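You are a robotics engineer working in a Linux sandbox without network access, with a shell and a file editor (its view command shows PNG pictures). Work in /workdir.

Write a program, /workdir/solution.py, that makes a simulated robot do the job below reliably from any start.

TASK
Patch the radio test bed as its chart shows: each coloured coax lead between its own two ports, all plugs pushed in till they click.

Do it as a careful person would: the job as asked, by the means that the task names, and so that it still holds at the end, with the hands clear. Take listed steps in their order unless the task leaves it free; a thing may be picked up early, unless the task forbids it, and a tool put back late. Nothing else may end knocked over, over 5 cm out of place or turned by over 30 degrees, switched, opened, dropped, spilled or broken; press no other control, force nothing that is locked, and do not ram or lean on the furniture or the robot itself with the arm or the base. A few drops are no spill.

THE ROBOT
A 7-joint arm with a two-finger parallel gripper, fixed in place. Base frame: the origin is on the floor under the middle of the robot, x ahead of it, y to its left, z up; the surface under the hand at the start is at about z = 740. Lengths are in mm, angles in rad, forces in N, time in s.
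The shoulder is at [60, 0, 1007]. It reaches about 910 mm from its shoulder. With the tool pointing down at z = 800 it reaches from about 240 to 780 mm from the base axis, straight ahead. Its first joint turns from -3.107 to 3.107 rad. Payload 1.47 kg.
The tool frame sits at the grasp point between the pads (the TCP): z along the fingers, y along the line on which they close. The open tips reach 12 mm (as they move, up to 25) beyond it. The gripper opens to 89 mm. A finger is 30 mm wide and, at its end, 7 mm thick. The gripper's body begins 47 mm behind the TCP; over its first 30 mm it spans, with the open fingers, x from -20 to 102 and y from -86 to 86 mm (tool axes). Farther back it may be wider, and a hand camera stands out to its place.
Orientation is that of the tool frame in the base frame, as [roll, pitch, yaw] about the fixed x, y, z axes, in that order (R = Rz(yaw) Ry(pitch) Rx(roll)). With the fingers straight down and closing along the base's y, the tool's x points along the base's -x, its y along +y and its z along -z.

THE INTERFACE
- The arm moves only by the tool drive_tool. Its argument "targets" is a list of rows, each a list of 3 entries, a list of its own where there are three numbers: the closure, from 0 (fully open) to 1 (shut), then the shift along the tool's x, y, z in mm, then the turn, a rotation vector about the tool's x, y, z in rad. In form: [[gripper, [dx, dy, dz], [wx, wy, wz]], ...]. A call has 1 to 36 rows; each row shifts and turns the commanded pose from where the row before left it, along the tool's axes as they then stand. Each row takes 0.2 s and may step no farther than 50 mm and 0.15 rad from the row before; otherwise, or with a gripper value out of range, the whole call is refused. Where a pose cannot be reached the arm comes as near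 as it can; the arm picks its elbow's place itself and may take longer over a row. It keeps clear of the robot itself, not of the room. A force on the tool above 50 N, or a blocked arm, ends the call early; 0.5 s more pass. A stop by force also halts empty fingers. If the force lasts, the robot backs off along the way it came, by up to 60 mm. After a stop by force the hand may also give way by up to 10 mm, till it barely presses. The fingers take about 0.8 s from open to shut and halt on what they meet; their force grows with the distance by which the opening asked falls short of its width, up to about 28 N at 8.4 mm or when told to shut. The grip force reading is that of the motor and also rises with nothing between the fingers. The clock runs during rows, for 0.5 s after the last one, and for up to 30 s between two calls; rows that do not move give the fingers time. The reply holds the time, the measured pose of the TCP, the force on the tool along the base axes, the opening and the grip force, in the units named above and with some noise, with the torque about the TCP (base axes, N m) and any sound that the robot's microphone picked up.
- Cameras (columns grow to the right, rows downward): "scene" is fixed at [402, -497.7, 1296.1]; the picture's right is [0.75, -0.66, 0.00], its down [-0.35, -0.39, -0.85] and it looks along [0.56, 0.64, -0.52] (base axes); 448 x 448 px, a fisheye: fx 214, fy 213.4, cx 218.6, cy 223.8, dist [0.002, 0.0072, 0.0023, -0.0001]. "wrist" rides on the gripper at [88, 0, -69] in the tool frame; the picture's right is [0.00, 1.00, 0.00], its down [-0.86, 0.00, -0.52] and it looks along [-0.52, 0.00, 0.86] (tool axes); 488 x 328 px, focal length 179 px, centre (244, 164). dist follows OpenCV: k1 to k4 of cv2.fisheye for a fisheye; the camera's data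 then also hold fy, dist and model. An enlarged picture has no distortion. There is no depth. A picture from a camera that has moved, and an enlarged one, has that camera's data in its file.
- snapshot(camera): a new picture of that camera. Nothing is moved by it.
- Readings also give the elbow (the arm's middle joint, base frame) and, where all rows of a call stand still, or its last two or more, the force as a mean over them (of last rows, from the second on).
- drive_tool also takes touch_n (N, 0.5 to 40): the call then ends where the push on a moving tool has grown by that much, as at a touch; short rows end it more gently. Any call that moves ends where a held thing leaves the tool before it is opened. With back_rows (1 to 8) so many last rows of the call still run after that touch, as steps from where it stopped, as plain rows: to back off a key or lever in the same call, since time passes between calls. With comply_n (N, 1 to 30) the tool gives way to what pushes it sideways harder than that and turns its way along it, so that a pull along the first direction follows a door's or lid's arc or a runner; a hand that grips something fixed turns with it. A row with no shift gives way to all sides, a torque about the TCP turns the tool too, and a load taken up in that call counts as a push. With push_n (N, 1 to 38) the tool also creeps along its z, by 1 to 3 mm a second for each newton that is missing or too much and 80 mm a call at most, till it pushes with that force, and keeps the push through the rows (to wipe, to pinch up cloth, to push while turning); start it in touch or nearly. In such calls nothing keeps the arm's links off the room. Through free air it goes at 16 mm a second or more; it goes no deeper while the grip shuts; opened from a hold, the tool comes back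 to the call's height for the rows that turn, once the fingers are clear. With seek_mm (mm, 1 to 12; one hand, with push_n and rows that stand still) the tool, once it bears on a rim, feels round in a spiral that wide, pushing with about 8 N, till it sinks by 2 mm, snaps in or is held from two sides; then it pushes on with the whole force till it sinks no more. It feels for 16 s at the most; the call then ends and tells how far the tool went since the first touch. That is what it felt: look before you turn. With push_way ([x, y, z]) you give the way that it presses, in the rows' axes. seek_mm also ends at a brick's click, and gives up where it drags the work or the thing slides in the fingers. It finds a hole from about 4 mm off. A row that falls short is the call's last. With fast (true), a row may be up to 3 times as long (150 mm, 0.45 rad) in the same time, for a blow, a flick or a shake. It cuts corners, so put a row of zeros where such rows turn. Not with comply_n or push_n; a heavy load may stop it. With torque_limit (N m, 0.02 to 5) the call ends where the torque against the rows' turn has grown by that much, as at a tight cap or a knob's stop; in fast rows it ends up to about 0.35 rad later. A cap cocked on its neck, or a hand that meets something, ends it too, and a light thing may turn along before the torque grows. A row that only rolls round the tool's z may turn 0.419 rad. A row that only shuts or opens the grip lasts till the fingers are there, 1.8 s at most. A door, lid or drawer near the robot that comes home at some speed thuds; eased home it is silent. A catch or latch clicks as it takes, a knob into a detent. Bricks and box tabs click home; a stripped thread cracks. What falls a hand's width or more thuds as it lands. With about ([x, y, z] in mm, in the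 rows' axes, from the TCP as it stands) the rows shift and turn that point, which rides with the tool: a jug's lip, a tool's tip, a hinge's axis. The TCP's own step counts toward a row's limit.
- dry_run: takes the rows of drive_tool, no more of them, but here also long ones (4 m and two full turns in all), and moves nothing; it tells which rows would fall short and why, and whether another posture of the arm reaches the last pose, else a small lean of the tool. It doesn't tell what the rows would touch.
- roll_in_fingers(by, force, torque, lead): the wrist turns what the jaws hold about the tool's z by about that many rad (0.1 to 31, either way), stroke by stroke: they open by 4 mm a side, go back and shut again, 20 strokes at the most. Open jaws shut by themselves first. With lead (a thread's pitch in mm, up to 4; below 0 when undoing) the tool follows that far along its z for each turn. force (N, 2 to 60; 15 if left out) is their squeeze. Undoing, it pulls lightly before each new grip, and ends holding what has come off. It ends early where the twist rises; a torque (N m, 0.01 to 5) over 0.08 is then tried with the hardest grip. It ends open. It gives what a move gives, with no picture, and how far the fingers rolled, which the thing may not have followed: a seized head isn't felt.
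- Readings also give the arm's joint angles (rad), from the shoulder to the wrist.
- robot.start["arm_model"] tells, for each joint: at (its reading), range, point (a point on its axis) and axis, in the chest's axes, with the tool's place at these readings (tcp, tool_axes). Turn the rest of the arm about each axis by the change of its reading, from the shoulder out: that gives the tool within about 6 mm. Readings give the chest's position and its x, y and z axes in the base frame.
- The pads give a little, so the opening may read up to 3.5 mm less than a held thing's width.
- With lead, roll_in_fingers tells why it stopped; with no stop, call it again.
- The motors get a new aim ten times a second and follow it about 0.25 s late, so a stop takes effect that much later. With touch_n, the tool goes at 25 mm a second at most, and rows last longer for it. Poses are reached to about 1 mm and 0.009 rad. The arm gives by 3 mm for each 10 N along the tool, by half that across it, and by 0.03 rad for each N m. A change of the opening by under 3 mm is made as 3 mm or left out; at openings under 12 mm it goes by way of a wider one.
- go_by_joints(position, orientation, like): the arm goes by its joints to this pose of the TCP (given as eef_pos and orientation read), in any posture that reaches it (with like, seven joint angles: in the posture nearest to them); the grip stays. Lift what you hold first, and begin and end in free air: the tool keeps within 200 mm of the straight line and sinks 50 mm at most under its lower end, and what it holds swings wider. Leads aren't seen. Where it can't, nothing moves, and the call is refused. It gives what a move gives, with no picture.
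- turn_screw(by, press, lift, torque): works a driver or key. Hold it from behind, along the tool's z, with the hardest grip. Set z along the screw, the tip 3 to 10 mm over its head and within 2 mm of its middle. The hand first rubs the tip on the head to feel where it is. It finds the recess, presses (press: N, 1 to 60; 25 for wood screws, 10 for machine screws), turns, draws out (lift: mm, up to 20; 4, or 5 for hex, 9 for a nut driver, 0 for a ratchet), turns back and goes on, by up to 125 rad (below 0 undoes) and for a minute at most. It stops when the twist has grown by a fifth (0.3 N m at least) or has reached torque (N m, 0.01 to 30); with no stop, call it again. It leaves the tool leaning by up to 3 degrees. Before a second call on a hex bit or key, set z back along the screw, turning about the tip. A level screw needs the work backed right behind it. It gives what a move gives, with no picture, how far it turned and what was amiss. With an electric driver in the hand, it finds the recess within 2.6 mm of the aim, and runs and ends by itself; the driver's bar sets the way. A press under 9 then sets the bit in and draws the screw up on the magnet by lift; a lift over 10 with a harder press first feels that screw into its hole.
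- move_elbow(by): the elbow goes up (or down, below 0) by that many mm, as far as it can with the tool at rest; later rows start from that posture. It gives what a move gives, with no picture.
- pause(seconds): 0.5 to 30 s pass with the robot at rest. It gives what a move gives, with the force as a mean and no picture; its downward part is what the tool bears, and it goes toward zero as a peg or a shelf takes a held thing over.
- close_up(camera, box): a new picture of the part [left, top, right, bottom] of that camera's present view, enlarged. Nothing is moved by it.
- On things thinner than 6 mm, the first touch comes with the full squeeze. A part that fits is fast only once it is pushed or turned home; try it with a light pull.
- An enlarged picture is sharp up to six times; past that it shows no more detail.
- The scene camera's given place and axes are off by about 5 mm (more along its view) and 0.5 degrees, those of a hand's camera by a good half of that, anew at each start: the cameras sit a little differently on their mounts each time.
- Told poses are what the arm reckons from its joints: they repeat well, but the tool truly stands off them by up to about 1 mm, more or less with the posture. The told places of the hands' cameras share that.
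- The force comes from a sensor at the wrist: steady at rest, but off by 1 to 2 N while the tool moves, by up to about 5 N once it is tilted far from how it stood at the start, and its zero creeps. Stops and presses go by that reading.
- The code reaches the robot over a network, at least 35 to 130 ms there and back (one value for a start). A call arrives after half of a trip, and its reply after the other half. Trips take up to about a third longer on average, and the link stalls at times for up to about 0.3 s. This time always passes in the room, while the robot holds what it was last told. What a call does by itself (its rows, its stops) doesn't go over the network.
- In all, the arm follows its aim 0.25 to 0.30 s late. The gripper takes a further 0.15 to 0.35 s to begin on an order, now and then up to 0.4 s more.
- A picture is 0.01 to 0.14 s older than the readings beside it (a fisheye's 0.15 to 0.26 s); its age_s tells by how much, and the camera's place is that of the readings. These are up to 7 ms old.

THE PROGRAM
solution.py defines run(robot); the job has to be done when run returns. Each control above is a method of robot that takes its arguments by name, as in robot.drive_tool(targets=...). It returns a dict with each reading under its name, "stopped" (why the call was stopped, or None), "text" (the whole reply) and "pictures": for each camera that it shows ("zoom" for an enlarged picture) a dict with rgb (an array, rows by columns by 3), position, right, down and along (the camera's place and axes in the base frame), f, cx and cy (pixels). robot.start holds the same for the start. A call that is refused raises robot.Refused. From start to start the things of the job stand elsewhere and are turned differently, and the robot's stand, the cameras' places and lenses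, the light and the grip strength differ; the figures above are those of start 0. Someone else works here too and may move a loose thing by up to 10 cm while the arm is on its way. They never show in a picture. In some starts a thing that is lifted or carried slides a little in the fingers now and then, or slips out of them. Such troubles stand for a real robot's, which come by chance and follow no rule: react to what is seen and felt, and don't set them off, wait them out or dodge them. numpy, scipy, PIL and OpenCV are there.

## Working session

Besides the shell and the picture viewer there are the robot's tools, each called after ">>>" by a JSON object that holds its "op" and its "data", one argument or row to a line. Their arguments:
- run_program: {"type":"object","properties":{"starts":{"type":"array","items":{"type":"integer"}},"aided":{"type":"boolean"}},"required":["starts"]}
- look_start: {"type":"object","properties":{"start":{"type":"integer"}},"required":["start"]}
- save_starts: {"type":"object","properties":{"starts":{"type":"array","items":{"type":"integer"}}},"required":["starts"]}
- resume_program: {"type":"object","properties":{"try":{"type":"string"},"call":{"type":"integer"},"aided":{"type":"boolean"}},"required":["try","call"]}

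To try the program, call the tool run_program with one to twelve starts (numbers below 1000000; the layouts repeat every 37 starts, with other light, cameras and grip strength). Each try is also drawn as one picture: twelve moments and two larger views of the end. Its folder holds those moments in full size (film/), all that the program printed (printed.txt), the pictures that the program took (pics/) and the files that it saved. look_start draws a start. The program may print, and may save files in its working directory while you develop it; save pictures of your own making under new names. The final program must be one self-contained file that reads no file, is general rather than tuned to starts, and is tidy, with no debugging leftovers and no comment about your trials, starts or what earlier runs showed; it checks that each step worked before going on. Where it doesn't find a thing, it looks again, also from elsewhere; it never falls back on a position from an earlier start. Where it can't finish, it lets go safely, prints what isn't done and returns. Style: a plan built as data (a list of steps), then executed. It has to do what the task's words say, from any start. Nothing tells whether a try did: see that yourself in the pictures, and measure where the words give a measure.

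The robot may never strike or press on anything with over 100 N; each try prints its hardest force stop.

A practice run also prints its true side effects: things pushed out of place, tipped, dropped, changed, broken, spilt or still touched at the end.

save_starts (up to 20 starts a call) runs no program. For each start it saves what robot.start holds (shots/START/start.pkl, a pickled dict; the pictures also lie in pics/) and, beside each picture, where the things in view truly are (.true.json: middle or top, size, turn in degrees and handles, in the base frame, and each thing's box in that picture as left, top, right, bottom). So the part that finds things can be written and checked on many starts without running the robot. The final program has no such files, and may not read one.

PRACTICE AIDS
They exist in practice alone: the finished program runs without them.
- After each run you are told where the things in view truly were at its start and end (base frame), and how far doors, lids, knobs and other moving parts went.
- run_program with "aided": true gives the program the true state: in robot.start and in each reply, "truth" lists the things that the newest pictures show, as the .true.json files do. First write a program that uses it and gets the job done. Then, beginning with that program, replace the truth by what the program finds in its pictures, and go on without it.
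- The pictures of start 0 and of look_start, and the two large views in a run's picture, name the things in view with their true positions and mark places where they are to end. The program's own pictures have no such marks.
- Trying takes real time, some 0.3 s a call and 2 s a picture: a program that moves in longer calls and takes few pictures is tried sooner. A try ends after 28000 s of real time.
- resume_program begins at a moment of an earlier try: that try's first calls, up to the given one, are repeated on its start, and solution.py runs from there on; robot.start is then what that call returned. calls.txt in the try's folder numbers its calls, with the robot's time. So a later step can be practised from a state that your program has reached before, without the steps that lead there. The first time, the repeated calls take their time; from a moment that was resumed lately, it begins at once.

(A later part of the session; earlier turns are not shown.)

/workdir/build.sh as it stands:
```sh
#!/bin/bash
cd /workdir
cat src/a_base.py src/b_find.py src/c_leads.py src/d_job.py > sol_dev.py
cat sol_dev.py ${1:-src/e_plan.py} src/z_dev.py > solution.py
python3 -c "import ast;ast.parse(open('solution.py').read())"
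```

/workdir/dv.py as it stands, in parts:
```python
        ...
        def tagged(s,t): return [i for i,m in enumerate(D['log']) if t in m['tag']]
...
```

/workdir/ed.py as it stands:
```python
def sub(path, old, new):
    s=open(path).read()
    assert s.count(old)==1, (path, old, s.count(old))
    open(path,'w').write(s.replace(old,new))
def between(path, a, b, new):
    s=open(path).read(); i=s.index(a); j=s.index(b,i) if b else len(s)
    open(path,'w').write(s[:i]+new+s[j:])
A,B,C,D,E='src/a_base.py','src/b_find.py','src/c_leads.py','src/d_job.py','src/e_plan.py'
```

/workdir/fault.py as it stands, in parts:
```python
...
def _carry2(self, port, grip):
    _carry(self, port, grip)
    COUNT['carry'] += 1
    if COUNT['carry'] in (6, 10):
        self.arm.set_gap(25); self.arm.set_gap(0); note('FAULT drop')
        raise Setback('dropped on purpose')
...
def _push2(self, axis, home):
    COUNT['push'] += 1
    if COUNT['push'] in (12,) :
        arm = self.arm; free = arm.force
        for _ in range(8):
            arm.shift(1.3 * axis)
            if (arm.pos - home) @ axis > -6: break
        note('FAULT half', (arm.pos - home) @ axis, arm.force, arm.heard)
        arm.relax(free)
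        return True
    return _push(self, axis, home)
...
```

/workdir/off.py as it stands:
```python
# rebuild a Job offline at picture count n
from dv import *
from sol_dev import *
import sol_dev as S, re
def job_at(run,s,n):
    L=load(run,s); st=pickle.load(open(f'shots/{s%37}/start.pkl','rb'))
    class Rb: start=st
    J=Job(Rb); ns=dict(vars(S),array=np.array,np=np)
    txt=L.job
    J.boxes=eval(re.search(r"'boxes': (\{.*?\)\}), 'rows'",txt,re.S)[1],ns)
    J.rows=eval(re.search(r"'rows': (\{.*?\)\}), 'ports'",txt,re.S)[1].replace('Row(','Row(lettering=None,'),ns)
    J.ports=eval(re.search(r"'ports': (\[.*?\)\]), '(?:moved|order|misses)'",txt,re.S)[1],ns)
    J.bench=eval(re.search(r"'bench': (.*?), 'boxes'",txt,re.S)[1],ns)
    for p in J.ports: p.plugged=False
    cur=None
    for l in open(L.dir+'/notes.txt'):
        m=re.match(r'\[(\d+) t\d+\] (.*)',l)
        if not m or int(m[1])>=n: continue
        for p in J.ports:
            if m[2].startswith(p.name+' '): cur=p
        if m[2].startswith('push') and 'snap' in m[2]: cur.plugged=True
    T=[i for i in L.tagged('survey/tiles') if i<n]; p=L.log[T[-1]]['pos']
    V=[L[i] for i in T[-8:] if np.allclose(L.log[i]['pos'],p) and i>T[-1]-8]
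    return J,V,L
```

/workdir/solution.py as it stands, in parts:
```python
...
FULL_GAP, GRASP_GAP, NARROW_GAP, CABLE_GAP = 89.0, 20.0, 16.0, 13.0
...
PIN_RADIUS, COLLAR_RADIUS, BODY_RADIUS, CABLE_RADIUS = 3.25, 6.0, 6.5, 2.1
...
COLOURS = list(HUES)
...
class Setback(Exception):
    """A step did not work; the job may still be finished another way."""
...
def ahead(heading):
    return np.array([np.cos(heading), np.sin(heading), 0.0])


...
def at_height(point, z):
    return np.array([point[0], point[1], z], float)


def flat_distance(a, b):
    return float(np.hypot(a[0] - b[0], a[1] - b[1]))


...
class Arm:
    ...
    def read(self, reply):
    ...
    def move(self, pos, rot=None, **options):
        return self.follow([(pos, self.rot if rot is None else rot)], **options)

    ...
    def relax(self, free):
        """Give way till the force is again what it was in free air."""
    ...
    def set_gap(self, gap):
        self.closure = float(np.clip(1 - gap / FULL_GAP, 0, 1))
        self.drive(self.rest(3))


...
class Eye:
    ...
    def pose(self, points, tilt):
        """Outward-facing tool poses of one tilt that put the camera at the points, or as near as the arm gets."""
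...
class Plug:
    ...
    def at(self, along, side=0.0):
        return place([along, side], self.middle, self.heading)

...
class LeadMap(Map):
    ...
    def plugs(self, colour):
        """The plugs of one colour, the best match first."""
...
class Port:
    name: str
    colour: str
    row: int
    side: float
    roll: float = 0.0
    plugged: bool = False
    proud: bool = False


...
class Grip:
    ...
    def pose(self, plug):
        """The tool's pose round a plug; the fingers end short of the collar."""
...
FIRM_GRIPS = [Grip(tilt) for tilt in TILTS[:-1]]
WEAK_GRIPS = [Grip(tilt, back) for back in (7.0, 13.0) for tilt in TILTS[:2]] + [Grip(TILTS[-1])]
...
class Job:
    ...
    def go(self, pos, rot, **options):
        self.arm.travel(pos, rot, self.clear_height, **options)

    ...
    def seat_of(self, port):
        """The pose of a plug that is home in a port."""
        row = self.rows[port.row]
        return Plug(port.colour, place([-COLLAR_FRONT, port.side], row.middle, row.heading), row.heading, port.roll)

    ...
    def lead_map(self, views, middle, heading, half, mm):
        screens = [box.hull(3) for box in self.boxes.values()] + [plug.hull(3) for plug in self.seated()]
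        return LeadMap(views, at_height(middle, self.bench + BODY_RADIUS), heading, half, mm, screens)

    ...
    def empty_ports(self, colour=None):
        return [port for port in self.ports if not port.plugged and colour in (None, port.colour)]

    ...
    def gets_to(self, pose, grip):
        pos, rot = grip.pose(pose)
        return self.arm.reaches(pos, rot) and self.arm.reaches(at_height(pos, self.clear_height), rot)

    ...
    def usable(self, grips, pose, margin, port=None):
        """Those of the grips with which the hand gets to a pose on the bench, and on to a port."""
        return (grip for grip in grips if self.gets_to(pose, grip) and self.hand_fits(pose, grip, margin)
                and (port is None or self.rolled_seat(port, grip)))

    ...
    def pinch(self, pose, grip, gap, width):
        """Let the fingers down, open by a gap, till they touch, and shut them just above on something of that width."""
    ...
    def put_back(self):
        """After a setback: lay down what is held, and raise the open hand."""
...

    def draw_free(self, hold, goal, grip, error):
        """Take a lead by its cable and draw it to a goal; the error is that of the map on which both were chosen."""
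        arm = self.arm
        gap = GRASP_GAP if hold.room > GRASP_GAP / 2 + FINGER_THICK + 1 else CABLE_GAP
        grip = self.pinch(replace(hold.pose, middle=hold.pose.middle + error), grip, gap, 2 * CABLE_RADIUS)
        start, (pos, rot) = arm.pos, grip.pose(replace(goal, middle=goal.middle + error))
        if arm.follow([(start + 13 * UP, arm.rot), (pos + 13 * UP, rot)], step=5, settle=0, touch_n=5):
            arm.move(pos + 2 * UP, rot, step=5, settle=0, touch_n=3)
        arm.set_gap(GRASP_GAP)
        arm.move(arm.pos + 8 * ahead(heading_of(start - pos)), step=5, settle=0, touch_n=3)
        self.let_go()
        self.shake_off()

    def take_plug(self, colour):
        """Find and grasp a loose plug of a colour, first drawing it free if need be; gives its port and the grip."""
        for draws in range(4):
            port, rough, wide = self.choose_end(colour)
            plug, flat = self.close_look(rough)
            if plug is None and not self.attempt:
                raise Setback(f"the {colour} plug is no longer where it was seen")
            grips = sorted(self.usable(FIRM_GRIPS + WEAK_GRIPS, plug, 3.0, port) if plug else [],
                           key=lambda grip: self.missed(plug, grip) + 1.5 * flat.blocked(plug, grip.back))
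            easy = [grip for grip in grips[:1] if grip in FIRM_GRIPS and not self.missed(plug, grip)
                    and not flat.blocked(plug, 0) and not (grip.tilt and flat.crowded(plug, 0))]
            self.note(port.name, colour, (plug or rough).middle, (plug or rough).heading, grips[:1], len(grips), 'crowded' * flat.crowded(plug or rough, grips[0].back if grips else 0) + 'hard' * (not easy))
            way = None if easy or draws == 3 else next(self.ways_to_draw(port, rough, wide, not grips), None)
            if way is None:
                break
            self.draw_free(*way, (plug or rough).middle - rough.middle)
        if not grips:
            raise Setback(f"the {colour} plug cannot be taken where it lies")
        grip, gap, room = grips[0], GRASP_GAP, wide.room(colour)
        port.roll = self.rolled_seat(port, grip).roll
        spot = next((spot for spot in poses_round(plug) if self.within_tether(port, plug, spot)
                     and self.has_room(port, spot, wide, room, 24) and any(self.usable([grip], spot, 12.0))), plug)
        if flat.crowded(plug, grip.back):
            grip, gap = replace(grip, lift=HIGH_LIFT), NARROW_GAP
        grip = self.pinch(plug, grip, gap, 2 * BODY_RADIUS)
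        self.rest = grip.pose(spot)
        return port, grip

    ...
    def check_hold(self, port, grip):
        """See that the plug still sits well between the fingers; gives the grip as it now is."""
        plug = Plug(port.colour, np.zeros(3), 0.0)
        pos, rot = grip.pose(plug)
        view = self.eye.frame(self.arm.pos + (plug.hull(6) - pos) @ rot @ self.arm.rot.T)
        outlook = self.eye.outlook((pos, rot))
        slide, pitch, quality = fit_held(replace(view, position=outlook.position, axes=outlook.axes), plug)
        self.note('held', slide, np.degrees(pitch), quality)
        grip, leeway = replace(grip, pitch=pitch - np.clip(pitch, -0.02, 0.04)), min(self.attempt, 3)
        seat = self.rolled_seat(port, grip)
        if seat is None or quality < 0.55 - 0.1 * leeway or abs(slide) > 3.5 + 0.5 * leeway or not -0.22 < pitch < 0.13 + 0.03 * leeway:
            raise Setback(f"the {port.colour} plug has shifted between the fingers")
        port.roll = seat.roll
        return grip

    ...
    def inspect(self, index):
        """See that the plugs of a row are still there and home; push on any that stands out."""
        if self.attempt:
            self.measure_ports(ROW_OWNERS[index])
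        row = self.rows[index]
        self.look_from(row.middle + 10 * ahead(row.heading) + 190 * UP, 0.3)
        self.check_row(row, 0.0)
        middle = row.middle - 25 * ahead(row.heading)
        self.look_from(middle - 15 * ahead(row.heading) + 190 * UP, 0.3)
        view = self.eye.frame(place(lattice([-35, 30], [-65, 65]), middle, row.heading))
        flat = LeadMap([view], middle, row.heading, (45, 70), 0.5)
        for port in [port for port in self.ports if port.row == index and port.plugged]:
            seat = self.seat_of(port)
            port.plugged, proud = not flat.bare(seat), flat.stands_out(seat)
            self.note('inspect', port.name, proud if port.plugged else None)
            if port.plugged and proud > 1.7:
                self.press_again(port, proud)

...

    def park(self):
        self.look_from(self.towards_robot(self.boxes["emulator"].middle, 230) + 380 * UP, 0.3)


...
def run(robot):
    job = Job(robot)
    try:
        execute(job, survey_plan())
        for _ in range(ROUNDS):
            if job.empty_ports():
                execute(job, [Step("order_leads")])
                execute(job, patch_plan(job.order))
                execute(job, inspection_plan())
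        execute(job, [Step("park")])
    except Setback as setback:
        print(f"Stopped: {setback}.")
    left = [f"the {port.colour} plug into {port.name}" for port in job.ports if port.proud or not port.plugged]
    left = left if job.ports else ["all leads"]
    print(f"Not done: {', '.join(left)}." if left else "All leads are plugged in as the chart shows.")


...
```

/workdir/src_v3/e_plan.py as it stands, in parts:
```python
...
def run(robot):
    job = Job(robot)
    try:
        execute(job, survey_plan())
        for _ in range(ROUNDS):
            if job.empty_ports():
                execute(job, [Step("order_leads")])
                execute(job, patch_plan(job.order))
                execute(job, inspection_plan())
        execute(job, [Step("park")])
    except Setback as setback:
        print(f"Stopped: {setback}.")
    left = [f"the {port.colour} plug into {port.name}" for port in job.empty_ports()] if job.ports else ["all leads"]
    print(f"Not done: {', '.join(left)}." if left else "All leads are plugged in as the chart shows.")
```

View /workdir/v/b.png

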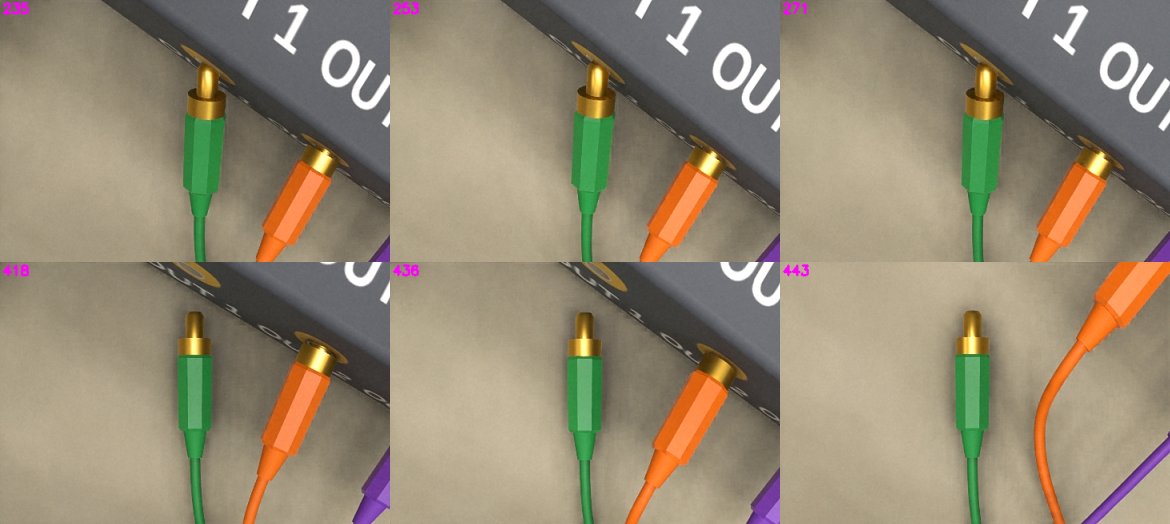

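View /workdir/v/a.png

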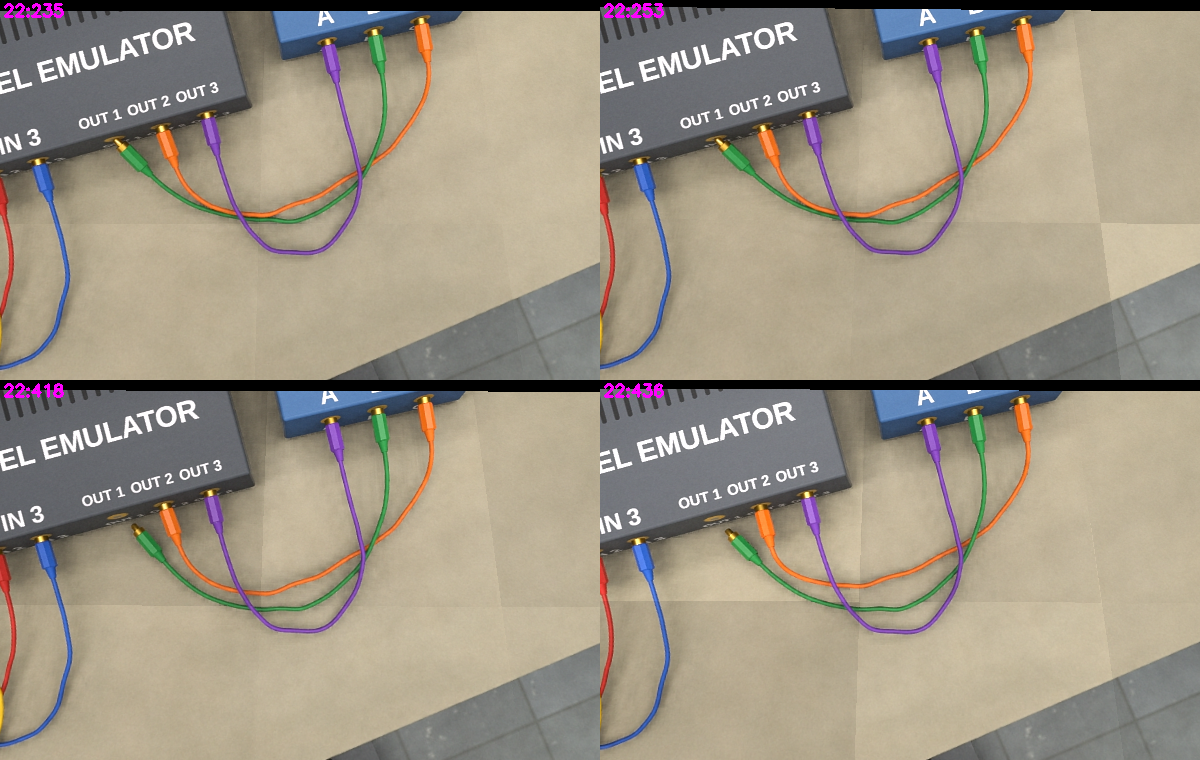

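```bash
cd /workdir && python3 - <<'E'
from ed import *
sub(D,"pitch - np.clip(pitch, -0.02, 0.04)","pitch - np.clip(pitch, 0.01, 0.04)")
sub(D,'''    proud: bool = False
''','''    tested: bool = False
''')
between(D,"            if port.plugged and proud > 1.7:","    def park",'''            if port.plugged and proud > 1.7 and not port.tested:
                self.pull_at(port, proud)

    def pull_at(self, port, proud):
        """Pull at a plug that stands out of its port; if it comes, lay it down to be plugged in anew."""
        arm, seat = self.arm, self.seat_of(port)
        grip = next((grip for grip in FIRM_GRIPS if self.gets_to(seat, grip)), WEAK_GRIPS[-1])
        pos, rot = replace(grip, lift=-BODY_RADIUS).pose(replace(seat, middle=seat.at(-proud)))
        self.go(at_height(pos, self.clear_height), rot)
        arm.set_gap(1.6 * GRASP_GAP)
        if not arm.move(pos, rot, step=10, settle=2, touch_n=4):
            raise Setback(f"the fingers met something at {port.name}")
        arm.set_gap(0)
        free = arm.force
        port.plugged, port.tested = not arm.move(arm.pos - 20 * ahead(seat.heading), step=1.5, touch_n=16), True
        if port.plugged:
            arm.relax(free)
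        else:
            self.rest = grip.pose(replace(seat, middle=at_height(seat.at(-70), self.bench + BODY_RADIUS), roll=0.0))
        self.put_back()

''')
sub(E,'''    left = [f"the {port.colour} plug into {port.name}" for port in job.ports if port.proud or not port.plugged]
    left = left if job.ports else ["all leads"]
''','''    left = [f"the {port.colour} plug into {port.name}" for port in job.empty_ports()] if job.ports else ["all leads"]
''')
sub(D,'''    def draw_free(self, hold, goal, grip, error):
        """Take a lead by its cable and draw it to a goal; the error is that of the map on which both were chosen."""''',
'''    def draw_free(self, hold, goal, grip):
        """Take a lead by its cable and draw it to a goal."""''')
sub(D,"self.pinch(replace(hold.pose, middle=hold.pose.middle + error), grip,","self.pinch(hold.pose, grip,")
sub(D,"grip.pose(replace(goal, middle=goal.middle + error))","grip.pose(goal)")
sub(D,"self.draw_free(*way, (plug or rough).middle - rough.middle)","self.draw_free(*way)")
sub(D,'''            grips = sorted(self.usable(FIRM_GRIPS + WEAK''','''            if plug and flat_distance(plug.middle, rough.middle) < 7:
                wide.middle, rough = wide.middle + plug.middle - rough.middle, plug
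            grips = sorted(self.usable(FIRM_GRIPS + WEAK''')
E
./build.sh; cat > t33.py <<'E'
from off import *
import re
# size of the error between the survey and the close look
errs=[]
for run,s in [(22,14),(22,20),(22,640),(22,678),(22,346)]:
    J,V,L=job_at(run,s,10**6)
    for p in J.ports: p.plugged=False
    for l in open(L.dir+'/notes.txt'):
        m=re.match(r'\[(\d+) t\d+\] (?:\w+ \w) (\w+) \[([-\d.]+), ([-\d.]+),',l)
        if not m or m[2] not in COLOURS: continue
        n=int(m[1]); T=[i for i in L.tagged('survey/tiles') if i<n]; V=[L[i] for i in T[-6:]]
        pt=np.array([float(m[3]),float(m[4]),0]); f=J.lead_map(V,pt,0.,(60,60),1.0).plugs(m[2])
        if f: errs.append(round(flat_distance(f[0].middle,pt),1))
    print(run,s,errs); errs=[]
E
python3 t33.py; sed -i 's/> -6: break/> [-6, -4.5][int(self.eye.f * 10) % 2]: break/' fault.py; sed -i 's/in (12,) :/in (4, 12):/; s/in (6, 10):/in (7,):/' fault.py; cat fault.py >> solution.py
```

```text
22 14 [1.5, 1.8, 2.1, 0.6, 2.1, 0.4, 1.1, 0.4, 0.5, 0.7, 1.1, 0.7, 0.7]
22 20 [1.0, 0.6, 0.7, 0.7, 1.1, 0.7, 1.0, 0.5, 1.5, 0.8, 1.2, 0.1, 0.5, 1.1, 0.6]
22 640 [2.0, 1.1, 1.1, 1.6, 0.7, 1.7, 2.5, 1.7, 1.1, 1.1, 3.4, 2.0, 2.3]
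22 678 [1.8, 1.4, 1.4, 1.6, 2.4, 2.3, 1.4, 1.8, 1.6, 1.5, 2.6, 1.7, 2.7]
22 346 [4.9, 2.2, 2.6, 4.1, 3.0, 3.2, 2.7, 4.1, 3.9, 2.6, 4.8, 2.1, 3.4, 2.5, 2.6]
```

>>> {"op": "run_program", "data": {
  "starts": [2,4,5,10,13,18,23,46,49,59]
}}

```text
start 2: the program ran to its end; ended at 943 s after 662 calls; force stops 0; side effects: none; picture: runs/025_start2/film.png
truly, at the start (base frame, mm): red coax lead middle [397.0, 285.0, 743.0]; red coax plug middle [443.0, 122.0, 746.0], turned -128.0 degrees; yellow coax lead middle [247.0, 269.0, 743.0]; yellow coax plug middle [289.0, 97.0, 746.0], turned -138.0 degrees; blue coax lead middle [406.0, 317.0, 745.0]; blue coax plug middle [472.0, 147.0, 746.0], turned -135.0 degrees; green coax lead middle [301.0, -104.0, 745.0]; green coax plug middle [347.0, 62.0, 746.0], turned -46.0 degrees; green coax plug middle [394.0, -247.0, 747.0], turned -114.0 degrees; orange coax lead middle [380.0, -279.0, 743.0]; orange coax plug middle [437.0, -111.0, 746.0], turned -47.0 degrees; orange coax plug middle [447.0, -443.0, 746.0], turned -129.0 degrees; purple coax lead middle [320.0, -184.0, 743.0]; purple coax plug middle [387.0, -20.0, 746.0], turned -48.0 degrees; purple coax plug middle [384.0, -343.0, 747.0], turned -125.0 degrees; channel emulator middle [600.0, 55.0, 774.0], turned -85.0 degrees
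truly, at the end (base frame, mm): red coax lead middle [421.0, 259.0, 763.0]; red coax plug middle [496.0, 395.0, 780.0], turned -86.0 degrees; red coax plug middle [496.0, 129.0, 779.0], turned -87.0 degrees; yellow coax lead middle [400.0, 257.0, 762.0]; yellow coax plug middle [498.0, 350.0, 779.0], turned -87.0 degrees; yellow coax plug middle [492.0, 173.0, 780.0], turned -85.0 degrees; blue coax lead middle [413.0, 190.0, 761.0]; blue coax plug middle [501.0, 305.0, 779.0], turned -85.0 degrees; blue coax plug middle [500.0, 83.0, 779.0], turned -86.0 degrees; green coax lead middle [429.0, -119.0, 762.0]; green coax plug middle [508.0, 8.0, 779.0], turned -83.0 degrees; green coax plug middle [517.0, -237.0, 780.0], turned -90.0 degrees; orange coax lead middle [433.0, -164.0, 764.0]; orange coax plug middle [512.0, -37.0, 780.0], turned -83.0 degrees; orange coax plug middle [518.0, -282.0, 780.0], turned -88.0 degrees; purple coax lead middle [415.0, -140.0, 760.0]
All leads are plugged in as the chart shows.

start 4: the program ran to its end; ended at 2267 s after 1602 calls; force stops 0; side effects: none; picture: runs/025_start4/film.png
truly, at the start (base frame, mm): red coax lead middle [245.0, 395.0, 743.0]; red coax plug middle [153.0, 547.0, 746.0], turned 3.0 degrees; red coax plug middle [414.0, 341.0, 746.0], turned -79.0 degrees; yellow coax lead middle [161.0, 287.0, 739.0]; yellow coax plug middle [99.0, 453.0, 746.0], turned -8.0 degrees; yellow coax plug middle [316.0, 201.0, 746.0], turned -90.0 degrees; blue coax lead middle [161.0, 446.0, 744.0]; blue coax plug middle [113.0, 617.0, 746.0], turned -13.0 degrees; blue coax plug middle [308.0, 349.0, 747.0], turned -95.0 degrees; green coax lead middle [593.0, 133.0, 743.0]; green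 coax plug middle [506.0, 287.0, 746.0], turned 1.0 degrees; green coax plug middle [761.0, 74.0, 746.0], turned -81.0 degrees; orange coax lead middle [413.0, 93.0, 743.0]; orange coax plug middle [369.0, 265.0, 746.0], turned -14.0 degrees; orange coax plug middle [559.0, -7.0, 746.0], turned -96.0 degrees; purple coax lead middle [508.0, 119.0, 743.0]
truly, at the end (base frame, mm): red coax lead middle [259.0, 479.0, 759.0]; red coax plug middle [238.0, 635.0, 779.0], turned -31.0 degrees; red coax plug middle [392.0, 447.0, 779.0], turned -44.0 degrees; yellow coax lead middle [252.0, 472.0, 759.0]; yellow coax plug middle [276.0, 612.0, 779.0], turned -31.0 degrees; yellow coax plug middle [359.0, 475.0, 779.0], turned -40.0 degrees; blue coax lead middle [308.0, 437.0, 759.0]; blue coax plug middle [314.0, 589.0, 779.0], turned -32.0 degrees; blue coax plug middle [427.0, 417.0, 779.0], turned -42.0 degrees; green coax lead middle [522.0, 230.0, 758.0]; green coax plug middle [483.0, 366.0, 778.0], turned -39.0 degrees; green coax plug middle [677.0, 211.0, 779.0], turned -55.0 degrees; orange coax lead middle [551.0, 198.0, 760.0]; orange coax plug middle [517.0, 337.0, 779.0], turned -39.0 degrees; orange coax plug middle [704.0, 175.0, 779.0], turned -55.0 degrees; purple coax lead middle [581.0, 86.0, 758.0]
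Not done: the purple plug into OUT 3.

start 5: the program ran to its end; ended at 1160 s after 822 calls; force stops 0; side effects: none; picture: runs/025_start5/film.png
truly, at the start (base frame, mm): red coax lead middle [177.0, 293.0, 743.0]; red coax plug middle [298.0, 170.0, 746.0], turned -101.0 degrees; yellow coax lead middle [164.0, 304.0, 745.0]; yellow coax plug middle [336.0, 246.0, 746.0], turned -86.0 degrees; blue coax lead middle [212.0, 454.0, 743.0]; blue coax plug middle [352.0, 358.0, 746.0], turned -94.0 degrees; green coax lead middle [455.0, 114.0, 743.0]; green coax plug middle [390.0, 278.0, 746.0], turned -7.0 degrees; green coax plug middle [613.0, 32.0, 746.0], turned -89.0 degrees; orange coax lead middle [454.0, -17.0, 743.0]; orange coax plug middle [376.0, 142.0, 746.0], turned -2.0 degrees; orange coax plug middle [618.0, -86.0, 746.0], turned -84.0 degrees; purple coax lead middle [632.0, 64.0, 743.0]; purple coax plug middle [508.0, 190.0, 746.0], turned 16.0 degrees; purple coax plug middle [809.0, 49.0, 746.0], turned -66.0 degrees; receiver middle [729.0, 192.0, 774.0], turned -49.0 degrees
truly, at the end (base frame, mm): red coax lead middle [244.0, 424.0, 768.0]; red coax plug middle [220.0, 575.0, 779.0], turned -48.0 degrees; red coax plug middle [388.0, 374.0, 780.0], turned -50.0 degrees; yellow coax lead middle [231.0, 414.0, 756.0]; yellow coax plug middle [246.0, 541.0, 779.0], turned -53.0 degrees; yellow coax plug middle [359.0, 406.0, 779.0], turned -45.0 degrees; blue coax lead middle [297.0, 361.0, 759.0]; blue coax plug middle [275.0, 506.0, 779.0], turned -52.0 degrees; blue coax plug middle [420.0, 340.0, 779.0], turned -47.0 degrees; green coax lead middle [504.0, 147.0, 768.0]; green coax plug middle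 [471.0, 285.0, 780.0], turned -46.0 degrees; green coax plug middle [656.0, 128.0, 780.0], turned -49.0 degrees; orange coax lead middle [534.0, 114.0, 768.0]; orange coax plug middle [502.0, 252.0, 779.0], turned -46.0 degrees; orange coax plug middle [686.0, 95.0, 780.0], turned -49.0 degrees; purple coax lead middle [510.0, 118.0, 759.0]
All leads are plugged in as the chart shows.

start 10: the program ran to its end; ended at 1307 s after 869 calls; force stops 0; side effects: none; picture: runs/025_start10/film.png
truly, at the start (base frame, mm): red coax lead middle [225.0, 402.0, 743.0]; red coax plug middle [152.0, 564.0, 746.0], turned -4.0 degrees; red coax plug middle [387.0, 329.0, 746.0], turned -86.0 degrees; yellow coax lead middle [153.0, 441.0, 745.0]; yellow coax plug middle [41.0, 574.0, 746.0], turned 8.0 degrees; yellow coax plug middle [330.0, 421.0, 746.0], turned -70.0 degrees; blue coax lead middle [191.0, 367.0, 743.0]; blue coax plug middle [117.0, 529.0, 746.0], turned -3.0 degrees; blue coax plug middle [352.0, 294.0, 746.0], turned -86.0 degrees; green coax lead middle [544.0, 84.0, 743.0]; green coax plug middle [470.0, 245.0, 746.0], turned -4.0 degrees; green coax plug middle [705.0, 11.0, 746.0], turned -86.0 degrees; orange coax lead middle [443.0, -33.0, 743.0]; orange coax plug middle [343.0, 114.0, 746.0], turned 6.0 degrees; orange coax plug middle [614.0, -78.0, 746.0], turned -76.0 degrees; purple coax lead middle [508.0, 49.0, 743.0]
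truly, at the end (base frame, mm): red coax lead middle [260.0, 398.0, 762.0]; red coax plug middle [220.0, 548.0, 780.0], turned -30.0 degrees; red coax plug middle [404.0, 381.0, 779.0], turned -44.0 degrees; yellow coax lead middle [266.0, 389.0, 761.0]; yellow coax plug middle [256.0, 524.0, 780.0], turned -35.0 degrees; yellow coax plug middle [371.0, 409.0, 779.0], turned -37.0 degrees; blue coax lead middle [309.0, 355.0, 764.0]; blue coax plug middle [295.0, 500.0, 780.0], turned -33.0 degrees; blue coax plug middle [440.0, 352.0, 779.0], turned -39.0 degrees; green coax lead middle [510.0, 154.0, 765.0]; green coax plug middle [498.0, 304.0, 779.0], turned -38.0 degrees; green coax plug middle [654.0, 120.0, 779.0], turned -58.0 degrees; orange coax lead middle [561.0, 117.0, 786.0]; orange coax plug middle [532.0, 275.0, 780.0], turned -39.0 degrees; orange coax plug middle [679.0, 82.0, 780.0], turned -57.0 degrees; purple coax lead middle [518.0, 144.0, 757.0]
All leads are plugged in as the chart shows.

start 13: the program ran to its end; ended at 1142 s after 788 calls; force stops 0; side effects: none; picture: runs/025_start13/film.png
truly, at the start (base frame, mm): red coax lead middle [233.0, 411.0, 743.0]; red coax plug middle [156.0, 570.0, 746.0], turned -3.0 degrees; red coax plug middle [396.0, 341.0, 746.0], turned -84.0 degrees; yellow coax lead middle [139.0, 456.0, 744.0]; yellow coax plug middle [67.0, 618.0, 746.0], turned -5.0 degrees; yellow coax plug middle [299.0, 381.0, 747.0], turned -87.0 degrees; blue coax lead middle [178.0, 347.0, 743.0]; blue coax plug middle [105.0, 509.0, 747.0], turned -4.0 degrees; blue coax plug middle [339.0, 273.0, 746.0], turned -86.0 degrees; green coax lead middle [458.0, 29.0, 745.0]; green coax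 plug middle [348.0, 151.0, 746.0], turned 7.0 degrees; green coax plug middle [623.0, 51.0, 747.0], turned -48.0 degrees; orange coax lead middle [557.0, 23.0, 743.0]; orange coax plug middle [519.0, 195.0, 746.0], turned -16.0 degrees; orange coax plug middle [701.0, -80.0, 746.0], turned -96.0 degrees; purple coax lead middle [487.0, 33.0, 744.0]
truly, at the end (base frame, mm): red coax lead middle [246.0, 424.0, 765.0]; red coax plug middle [206.0, 567.0, 780.0], turned -49.0 degrees; red coax plug middle [394.0, 378.0, 780.0], turned -44.0 degrees; yellow coax lead middle [230.0, 406.0, 760.0]; yellow coax plug middle [235.0, 533.0, 780.0], turned -50.0 degrees; yellow coax plug middle [362.0, 409.0, 779.0], turned -44.0 degrees; blue coax lead middle [281.0, 361.0, 764.0]; blue coax plug middle [264.0, 498.0, 780.0], turned -49.0 degrees; blue coax plug middle [425.0, 347.0, 779.0], turned -46.0 degrees; green coax lead middle [498.0, 150.0, 763.0]; green coax plug middle [479.0, 293.0, 779.0], turned -43.0 degrees; green coax plug middle [643.0, 124.0, 780.0], turned -52.0 degrees; orange coax lead middle [531.0, 116.0, 762.0]; orange coax plug middle [511.0, 262.0, 780.0], turned -45.0 degrees; orange coax plug middle [672.0, 89.0, 780.0], turned -51.0 degrees; purple coax lead middle [504.0, 124.0, 762.0]
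All leads are plugged in as the chart shows.

start 18: the program ran to its end; ended at 984 s after 680 calls; force stops 0; side effects: none; picture: runs/025_start18/film.png
truly, at the start (base frame, mm): red coax lead middle [190.0, 570.0, 743.0]; red coax plug middle [126.0, 735.0, 746.0], turned -7.0 degrees; red coax plug middle [347.0, 487.0, 746.0], turned -89.0 degrees; yellow coax lead middle [91.0, 549.0, 743.0]; yellow coax plug middle [12.0, 707.0, 746.0], turned -2.0 degrees; yellow coax plug middle [255.0, 481.0, 746.0], turned -83.0 degrees; blue coax lead middle [126.0, 463.0, 744.0]; blue coax plug middle [65.0, 630.0, 747.0], turned -7.0 degrees; blue coax plug middle [282.0, 379.0, 746.0], turned -89.0 degrees; green coax lead middle [406.0, 247.0, 743.0]; green coax plug middle [367.0, 419.0, 746.0], turned -16.0 degrees; orange coax lead middle [493.0, 133.0, 748.0]; orange coax plug middle [469.0, 302.0, 746.0], turned -21.0 degrees; purple coax lead middle [321.0, 158.0, 743.0]; purple coax plug middle [237.0, 314.0, 746.0], turned 0.0 degrees
truly, at the end (base frame, mm): red coax lead middle [230.0, 507.0, 762.0]; red coax plug middle [185.0, 644.0, 780.0], turned -40.0 degrees; red coax plug middle [382.0, 497.0, 779.0], turned -45.0 degrees; yellow coax lead middle [222.0, 496.0, 762.0]; yellow coax plug middle [219.0, 615.0, 780.0], turned -41.0 degrees; yellow coax plug middle [349.0, 527.0, 780.0], turned -42.0 degrees; blue coax lead middle [275.0, 455.0, 759.0]; blue coax plug middle [253.0, 585.0, 779.0], turned -41.0 degrees; blue coax plug middle [415.0, 466.0, 779.0], turned -43.0 degrees; green coax lead middle [503.0, 271.0, 762.0]; green coax plug middle [471.0, 415.0, 779.0], turned -41.0 degrees; green coax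 plug middle [655.0, 237.0, 780.0], turned -60.0 degrees; orange coax lead middle [525.0, 248.0, 763.0]; orange coax plug middle [504.0, 385.0, 780.0], turned -42.0 degrees; orange coax plug middle [677.0, 198.0, 779.0], turned -60.0 degrees; purple coax lead middle [510.0, 247.0, 764.0]
All leads are plugged in as the chart shows.

start 23: the program ran to its end; ended at 1134 s after 796 calls; force stops 0; side effects: none; picture: runs/025_start23/film.png
truly, at the start (base frame, mm): red coax lead middle [296.0, 473.0, 743.0]; red coax plug middle [223.0, 634.0, 746.0], turned -4.0 degrees; red coax plug middle [458.0, 400.0, 746.0], turned -86.0 degrees; yellow coax lead middle [238.0, 353.0, 743.0]; yellow coax plug middle [142.0, 502.0, 746.0], turned 4.0 degrees; yellow coax plug middle [409.0, 303.0, 746.0], turned -78.0 degrees; blue coax lead middle [261.0, 438.0, 743.0]; blue coax plug middle [187.0, 599.0, 746.0], turned -4.0 degrees; blue coax plug middle [422.0, 364.0, 746.0], turned -86.0 degrees; green coax lead middle [674.0, 137.0, 743.0]; green coax plug middle [581.0, 288.0, 746.0], turned 3.0 degrees; green coax plug middle [843.0, 85.0, 746.0], turned -79.0 degrees; orange coax lead middle [531.0, 44.0, 743.0]; orange coax plug middle [439.0, 196.0, 746.0], turned 3.0 degrees; orange coax plug middle [700.0, -10.0, 746.0], turned -79.0 degrees; purple coax lead middle [579.0, 119.0, 743.0]
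truly, at the end (base frame, mm): red coax lead middle [315.0, 480.0, 763.0]; red coax plug middle [282.0, 627.0, 779.0], turned -41.0 degrees; red coax plug middle [461.0, 447.0, 779.0], turned -47.0 degrees; yellow coax lead middle [304.0, 469.0, 761.0]; yellow coax plug middle [313.0, 596.0, 780.0], turned -45.0 degrees; yellow coax plug middle [430.0, 479.0, 780.0], turned -45.0 degrees; blue coax lead middle [356.0, 427.0, 762.0]; blue coax plug middle [346.0, 565.0, 780.0], turned -44.0 degrees; blue coax plug middle [493.0, 415.0, 779.0], turned -46.0 degrees; green coax lead middle [576.0, 219.0, 762.0]; green coax plug middle [545.0, 361.0, 780.0], turned -45.0 degrees; green coax plug middle [724.0, 192.0, 779.0], turned -49.0 degrees; orange coax lead middle [607.0, 184.0, 768.0]; orange coax plug middle [578.0, 329.0, 780.0], turned -44.0 degrees; orange coax plug middle [755.0, 159.0, 780.0], turned -48.0 degrees; purple coax lead middle [582.0, 188.0, 760.0]
All leads are plugged in as the chart shows.

start 46: the program ran to its end; ended at 1204 s after 757 calls; force stops 0; side effects: none; picture: runs/025_start46/film.png
truly, at the start (base frame, mm): red coax lead middle [262.0, 357.0, 743.0]; red coax plug middle [164.0, 504.0, 746.0], turned 5.0 degrees; red coax plug middle [433.0, 310.0, 746.0], turned -77.0 degrees; yellow coax lead middle [183.0, 432.0, 747.0]; yellow coax plug middle [68.0, 563.0, 746.0], turned 13.0 degrees; yellow coax plug middle [361.0, 407.0, 746.0], turned -69.0 degrees; blue coax lead middle [204.0, 328.0, 743.0]; blue coax plug middle [108.0, 477.0, 746.0], turned 4.0 degrees; blue coax plug middle [374.0, 279.0, 746.0], turned -78.0 degrees; green coax lead middle [565.0, 81.0, 743.0]; green coax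 plug middle [498.0, 245.0, 746.0], turned -6.0 degrees; green coax plug middle [723.0, 1.0, 746.0], turned -88.0 degrees; orange coax lead middle [411.0, 12.0, 743.0]; orange coax plug middle [349.0, 178.0, 746.0], turned -8.0 degrees; orange coax plug middle [566.0, -73.0, 746.0], turned -90.0 degrees; purple coax lead middle [494.0, 34.0, 743.0]
truly, at the end (base frame, mm): red coax lead middle [274.0, 406.0, 766.0]; red coax plug middle [235.0, 548.0, 780.0], turned -30.0 degrees; red coax plug middle [421.0, 403.0, 780.0], turned -45.0 degrees; yellow coax lead middle [267.0, 406.0, 760.0]; yellow coax plug middle [273.0, 526.0, 779.0], turned -32.0 degrees; yellow coax plug middle [390.0, 434.0, 779.0], turned -43.0 degrees; blue coax lead middle [321.0, 365.0, 765.0]; blue coax plug middle [313.0, 504.0, 780.0], turned -31.0 degrees; blue coax plug middle [453.0, 371.0, 780.0], turned -45.0 degrees; green coax lead middle [513.0, 170.0, 757.0]; green coax plug middle [506.0, 317.0, 779.0], turned -45.0 degrees; green coax plug middle [653.0, 131.0, 779.0], turned -56.0 degrees; orange coax lead middle [560.0, 129.0, 785.0]; orange coax plug middle [538.0, 286.0, 780.0], turned -45.0 degrees; orange coax plug middle [678.0, 94.0, 780.0], turned -56.0 degrees; purple coax lead middle [524.0, 143.0, 760.0]
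All leads are plugged in as the chart shows.

start 49: the program ran to its end; ended at 1056 s after 739 calls; force stops 0; side effects: none; picture: runs/025_start49/film.png
truly, at the start (base frame, mm): red coax lead middle [211.0, 469.0, 745.0]; red coax plug middle [115.0, 626.0, 746.0], turned 10.0 degrees; red coax plug middle [375.0, 388.0, 746.0], turned -92.0 degrees; yellow coax lead middle [109.0, 355.0, 742.0]; yellow coax plug middle [51.0, 522.0, 746.0], turned -9.0 degrees; yellow coax plug middle [263.0, 267.0, 746.0], turned -91.0 degrees; blue coax lead middle [166.0, 500.0, 743.0]; blue coax plug middle [51.0, 631.0, 746.0], turned 9.0 degrees; blue coax plug middle [344.0, 472.0, 746.0], turned -75.0 degrees; green coax lead middle [610.0, 163.0, 743.0]; green coax plug middle [495.0, 298.0, 746.0], turned 12.0 degrees; orange coax lead middle [408.0, 116.0, 743.0]; orange coax plug middle [349.0, 283.0, 746.0], turned -9.0 degrees; orange coax plug middle [563.0, 29.0, 746.0], turned -91.0 degrees; purple coax lead middle [473.0, 155.0, 743.0]; purple coax plug middle [400.0, 316.0, 746.0], turned -4.0 degrees
truly, at the end (base frame, mm): red coax lead middle [235.0, 510.0, 755.0]; red coax plug middle [216.0, 657.0, 779.0], turned -33.0 degrees; red coax plug middle [372.0, 487.0, 779.0], turned -49.0 degrees; yellow coax lead middle [229.0, 505.0, 762.0]; yellow coax plug middle [253.0, 633.0, 780.0], turned -33.0 degrees; yellow coax plug middle [343.0, 521.0, 780.0], turned -47.0 degrees; blue coax lead middle [279.0, 465.0, 762.0]; blue coax plug middle [291.0, 609.0, 779.0], turned -34.0 degrees; blue coax plug middle [403.0, 454.0, 780.0], turned -48.0 degrees; green coax lead middle [479.0, 251.0, 762.0]; green coax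 plug middle [452.0, 396.0, 779.0], turned -46.0 degrees; green coax plug middle [625.0, 217.0, 780.0], turned -49.0 degrees; orange coax lead middle [508.0, 218.0, 770.0]; orange coax plug middle [482.0, 364.0, 780.0], turned -48.0 degrees; orange coax plug middle [655.0, 183.0, 780.0], turned -49.0 degrees; purple coax lead middle [476.0, 223.0, 761.0]
All leads are plugged in as the chart shows.

start 59: the program ran to its end; ended at 1034 s after 740 calls; force stops 0; side effects: none; picture: runs/025_start59/film.png
truly, at the start (base frame, mm): red coax lead middle [162.0, 503.0, 743.0]; red coax plug middle [115.0, 674.0, 746.0], turned -13.0 degrees; red coax plug middle [310.0, 405.0, 746.0], turned -95.0 degrees; yellow coax lead middle [129.0, 324.0, 743.0]; yellow coax plug middle [36.0, 475.0, 746.0], turned 3.0 degrees; yellow coax plug middle [299.0, 271.0, 746.0], turned -79.0 degrees; blue coax lead middle [155.0, 403.0, 743.0]; blue coax plug middle [81.0, 564.0, 746.0], turned -4.0 degrees; blue coax plug middle [316.0, 329.0, 746.0], turned -86.0 degrees; green coax lead middle [457.0, 153.0, 743.0]; green coax plug middle [388.0, 316.0, 746.0], turned -5.0 degrees; green coax plug middle [616.0, 74.0, 746.0], turned -90.0 degrees; orange coax lead middle [607.0, 38.0, 744.0]; orange coax plug middle [494.0, 175.0, 747.0], turned 11.0 degrees; orange coax plug middle [783.0, 4.0, 746.0], turned -74.0 degrees; purple coax lead middle [438.0, 64.0, 743.0]
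truly, at the end (base frame, mm): red coax lead middle [220.0, 448.0, 761.0]; red coax plug middle [179.0, 581.0, 779.0], turned -42.0 degrees; red coax plug middle [376.0, 436.0, 779.0], turned -54.0 degrees; yellow coax lead middle [215.0, 438.0, 763.0]; yellow coax plug middle [212.0, 550.0, 780.0], turned -43.0 degrees; yellow coax plug middle [350.0, 472.0, 779.0], turned -52.0 degrees; blue coax lead middle [260.0, 394.0, 760.0]; blue coax plug middle [245.0, 520.0, 780.0], turned -43.0 degrees; blue coax plug middle [404.0, 400.0, 779.0], turned -53.0 degrees; green coax lead middle [482.0, 195.0, 763.0]; green coax plug middle [450.0, 339.0, 779.0], turned -49.0 degrees; green coax plug middle [634.0, 152.0, 780.0], turned -56.0 degrees; orange coax lead middle [511.0, 165.0, 759.0]; orange coax plug middle [477.0, 305.0, 780.0], turned -53.0 degrees; orange coax plug middle [660.0, 115.0, 779.0], turned -56.0 degrees; purple coax lead middle [481.0, 164.0, 761.0]
All leads are plugged in as the chart shows.
```

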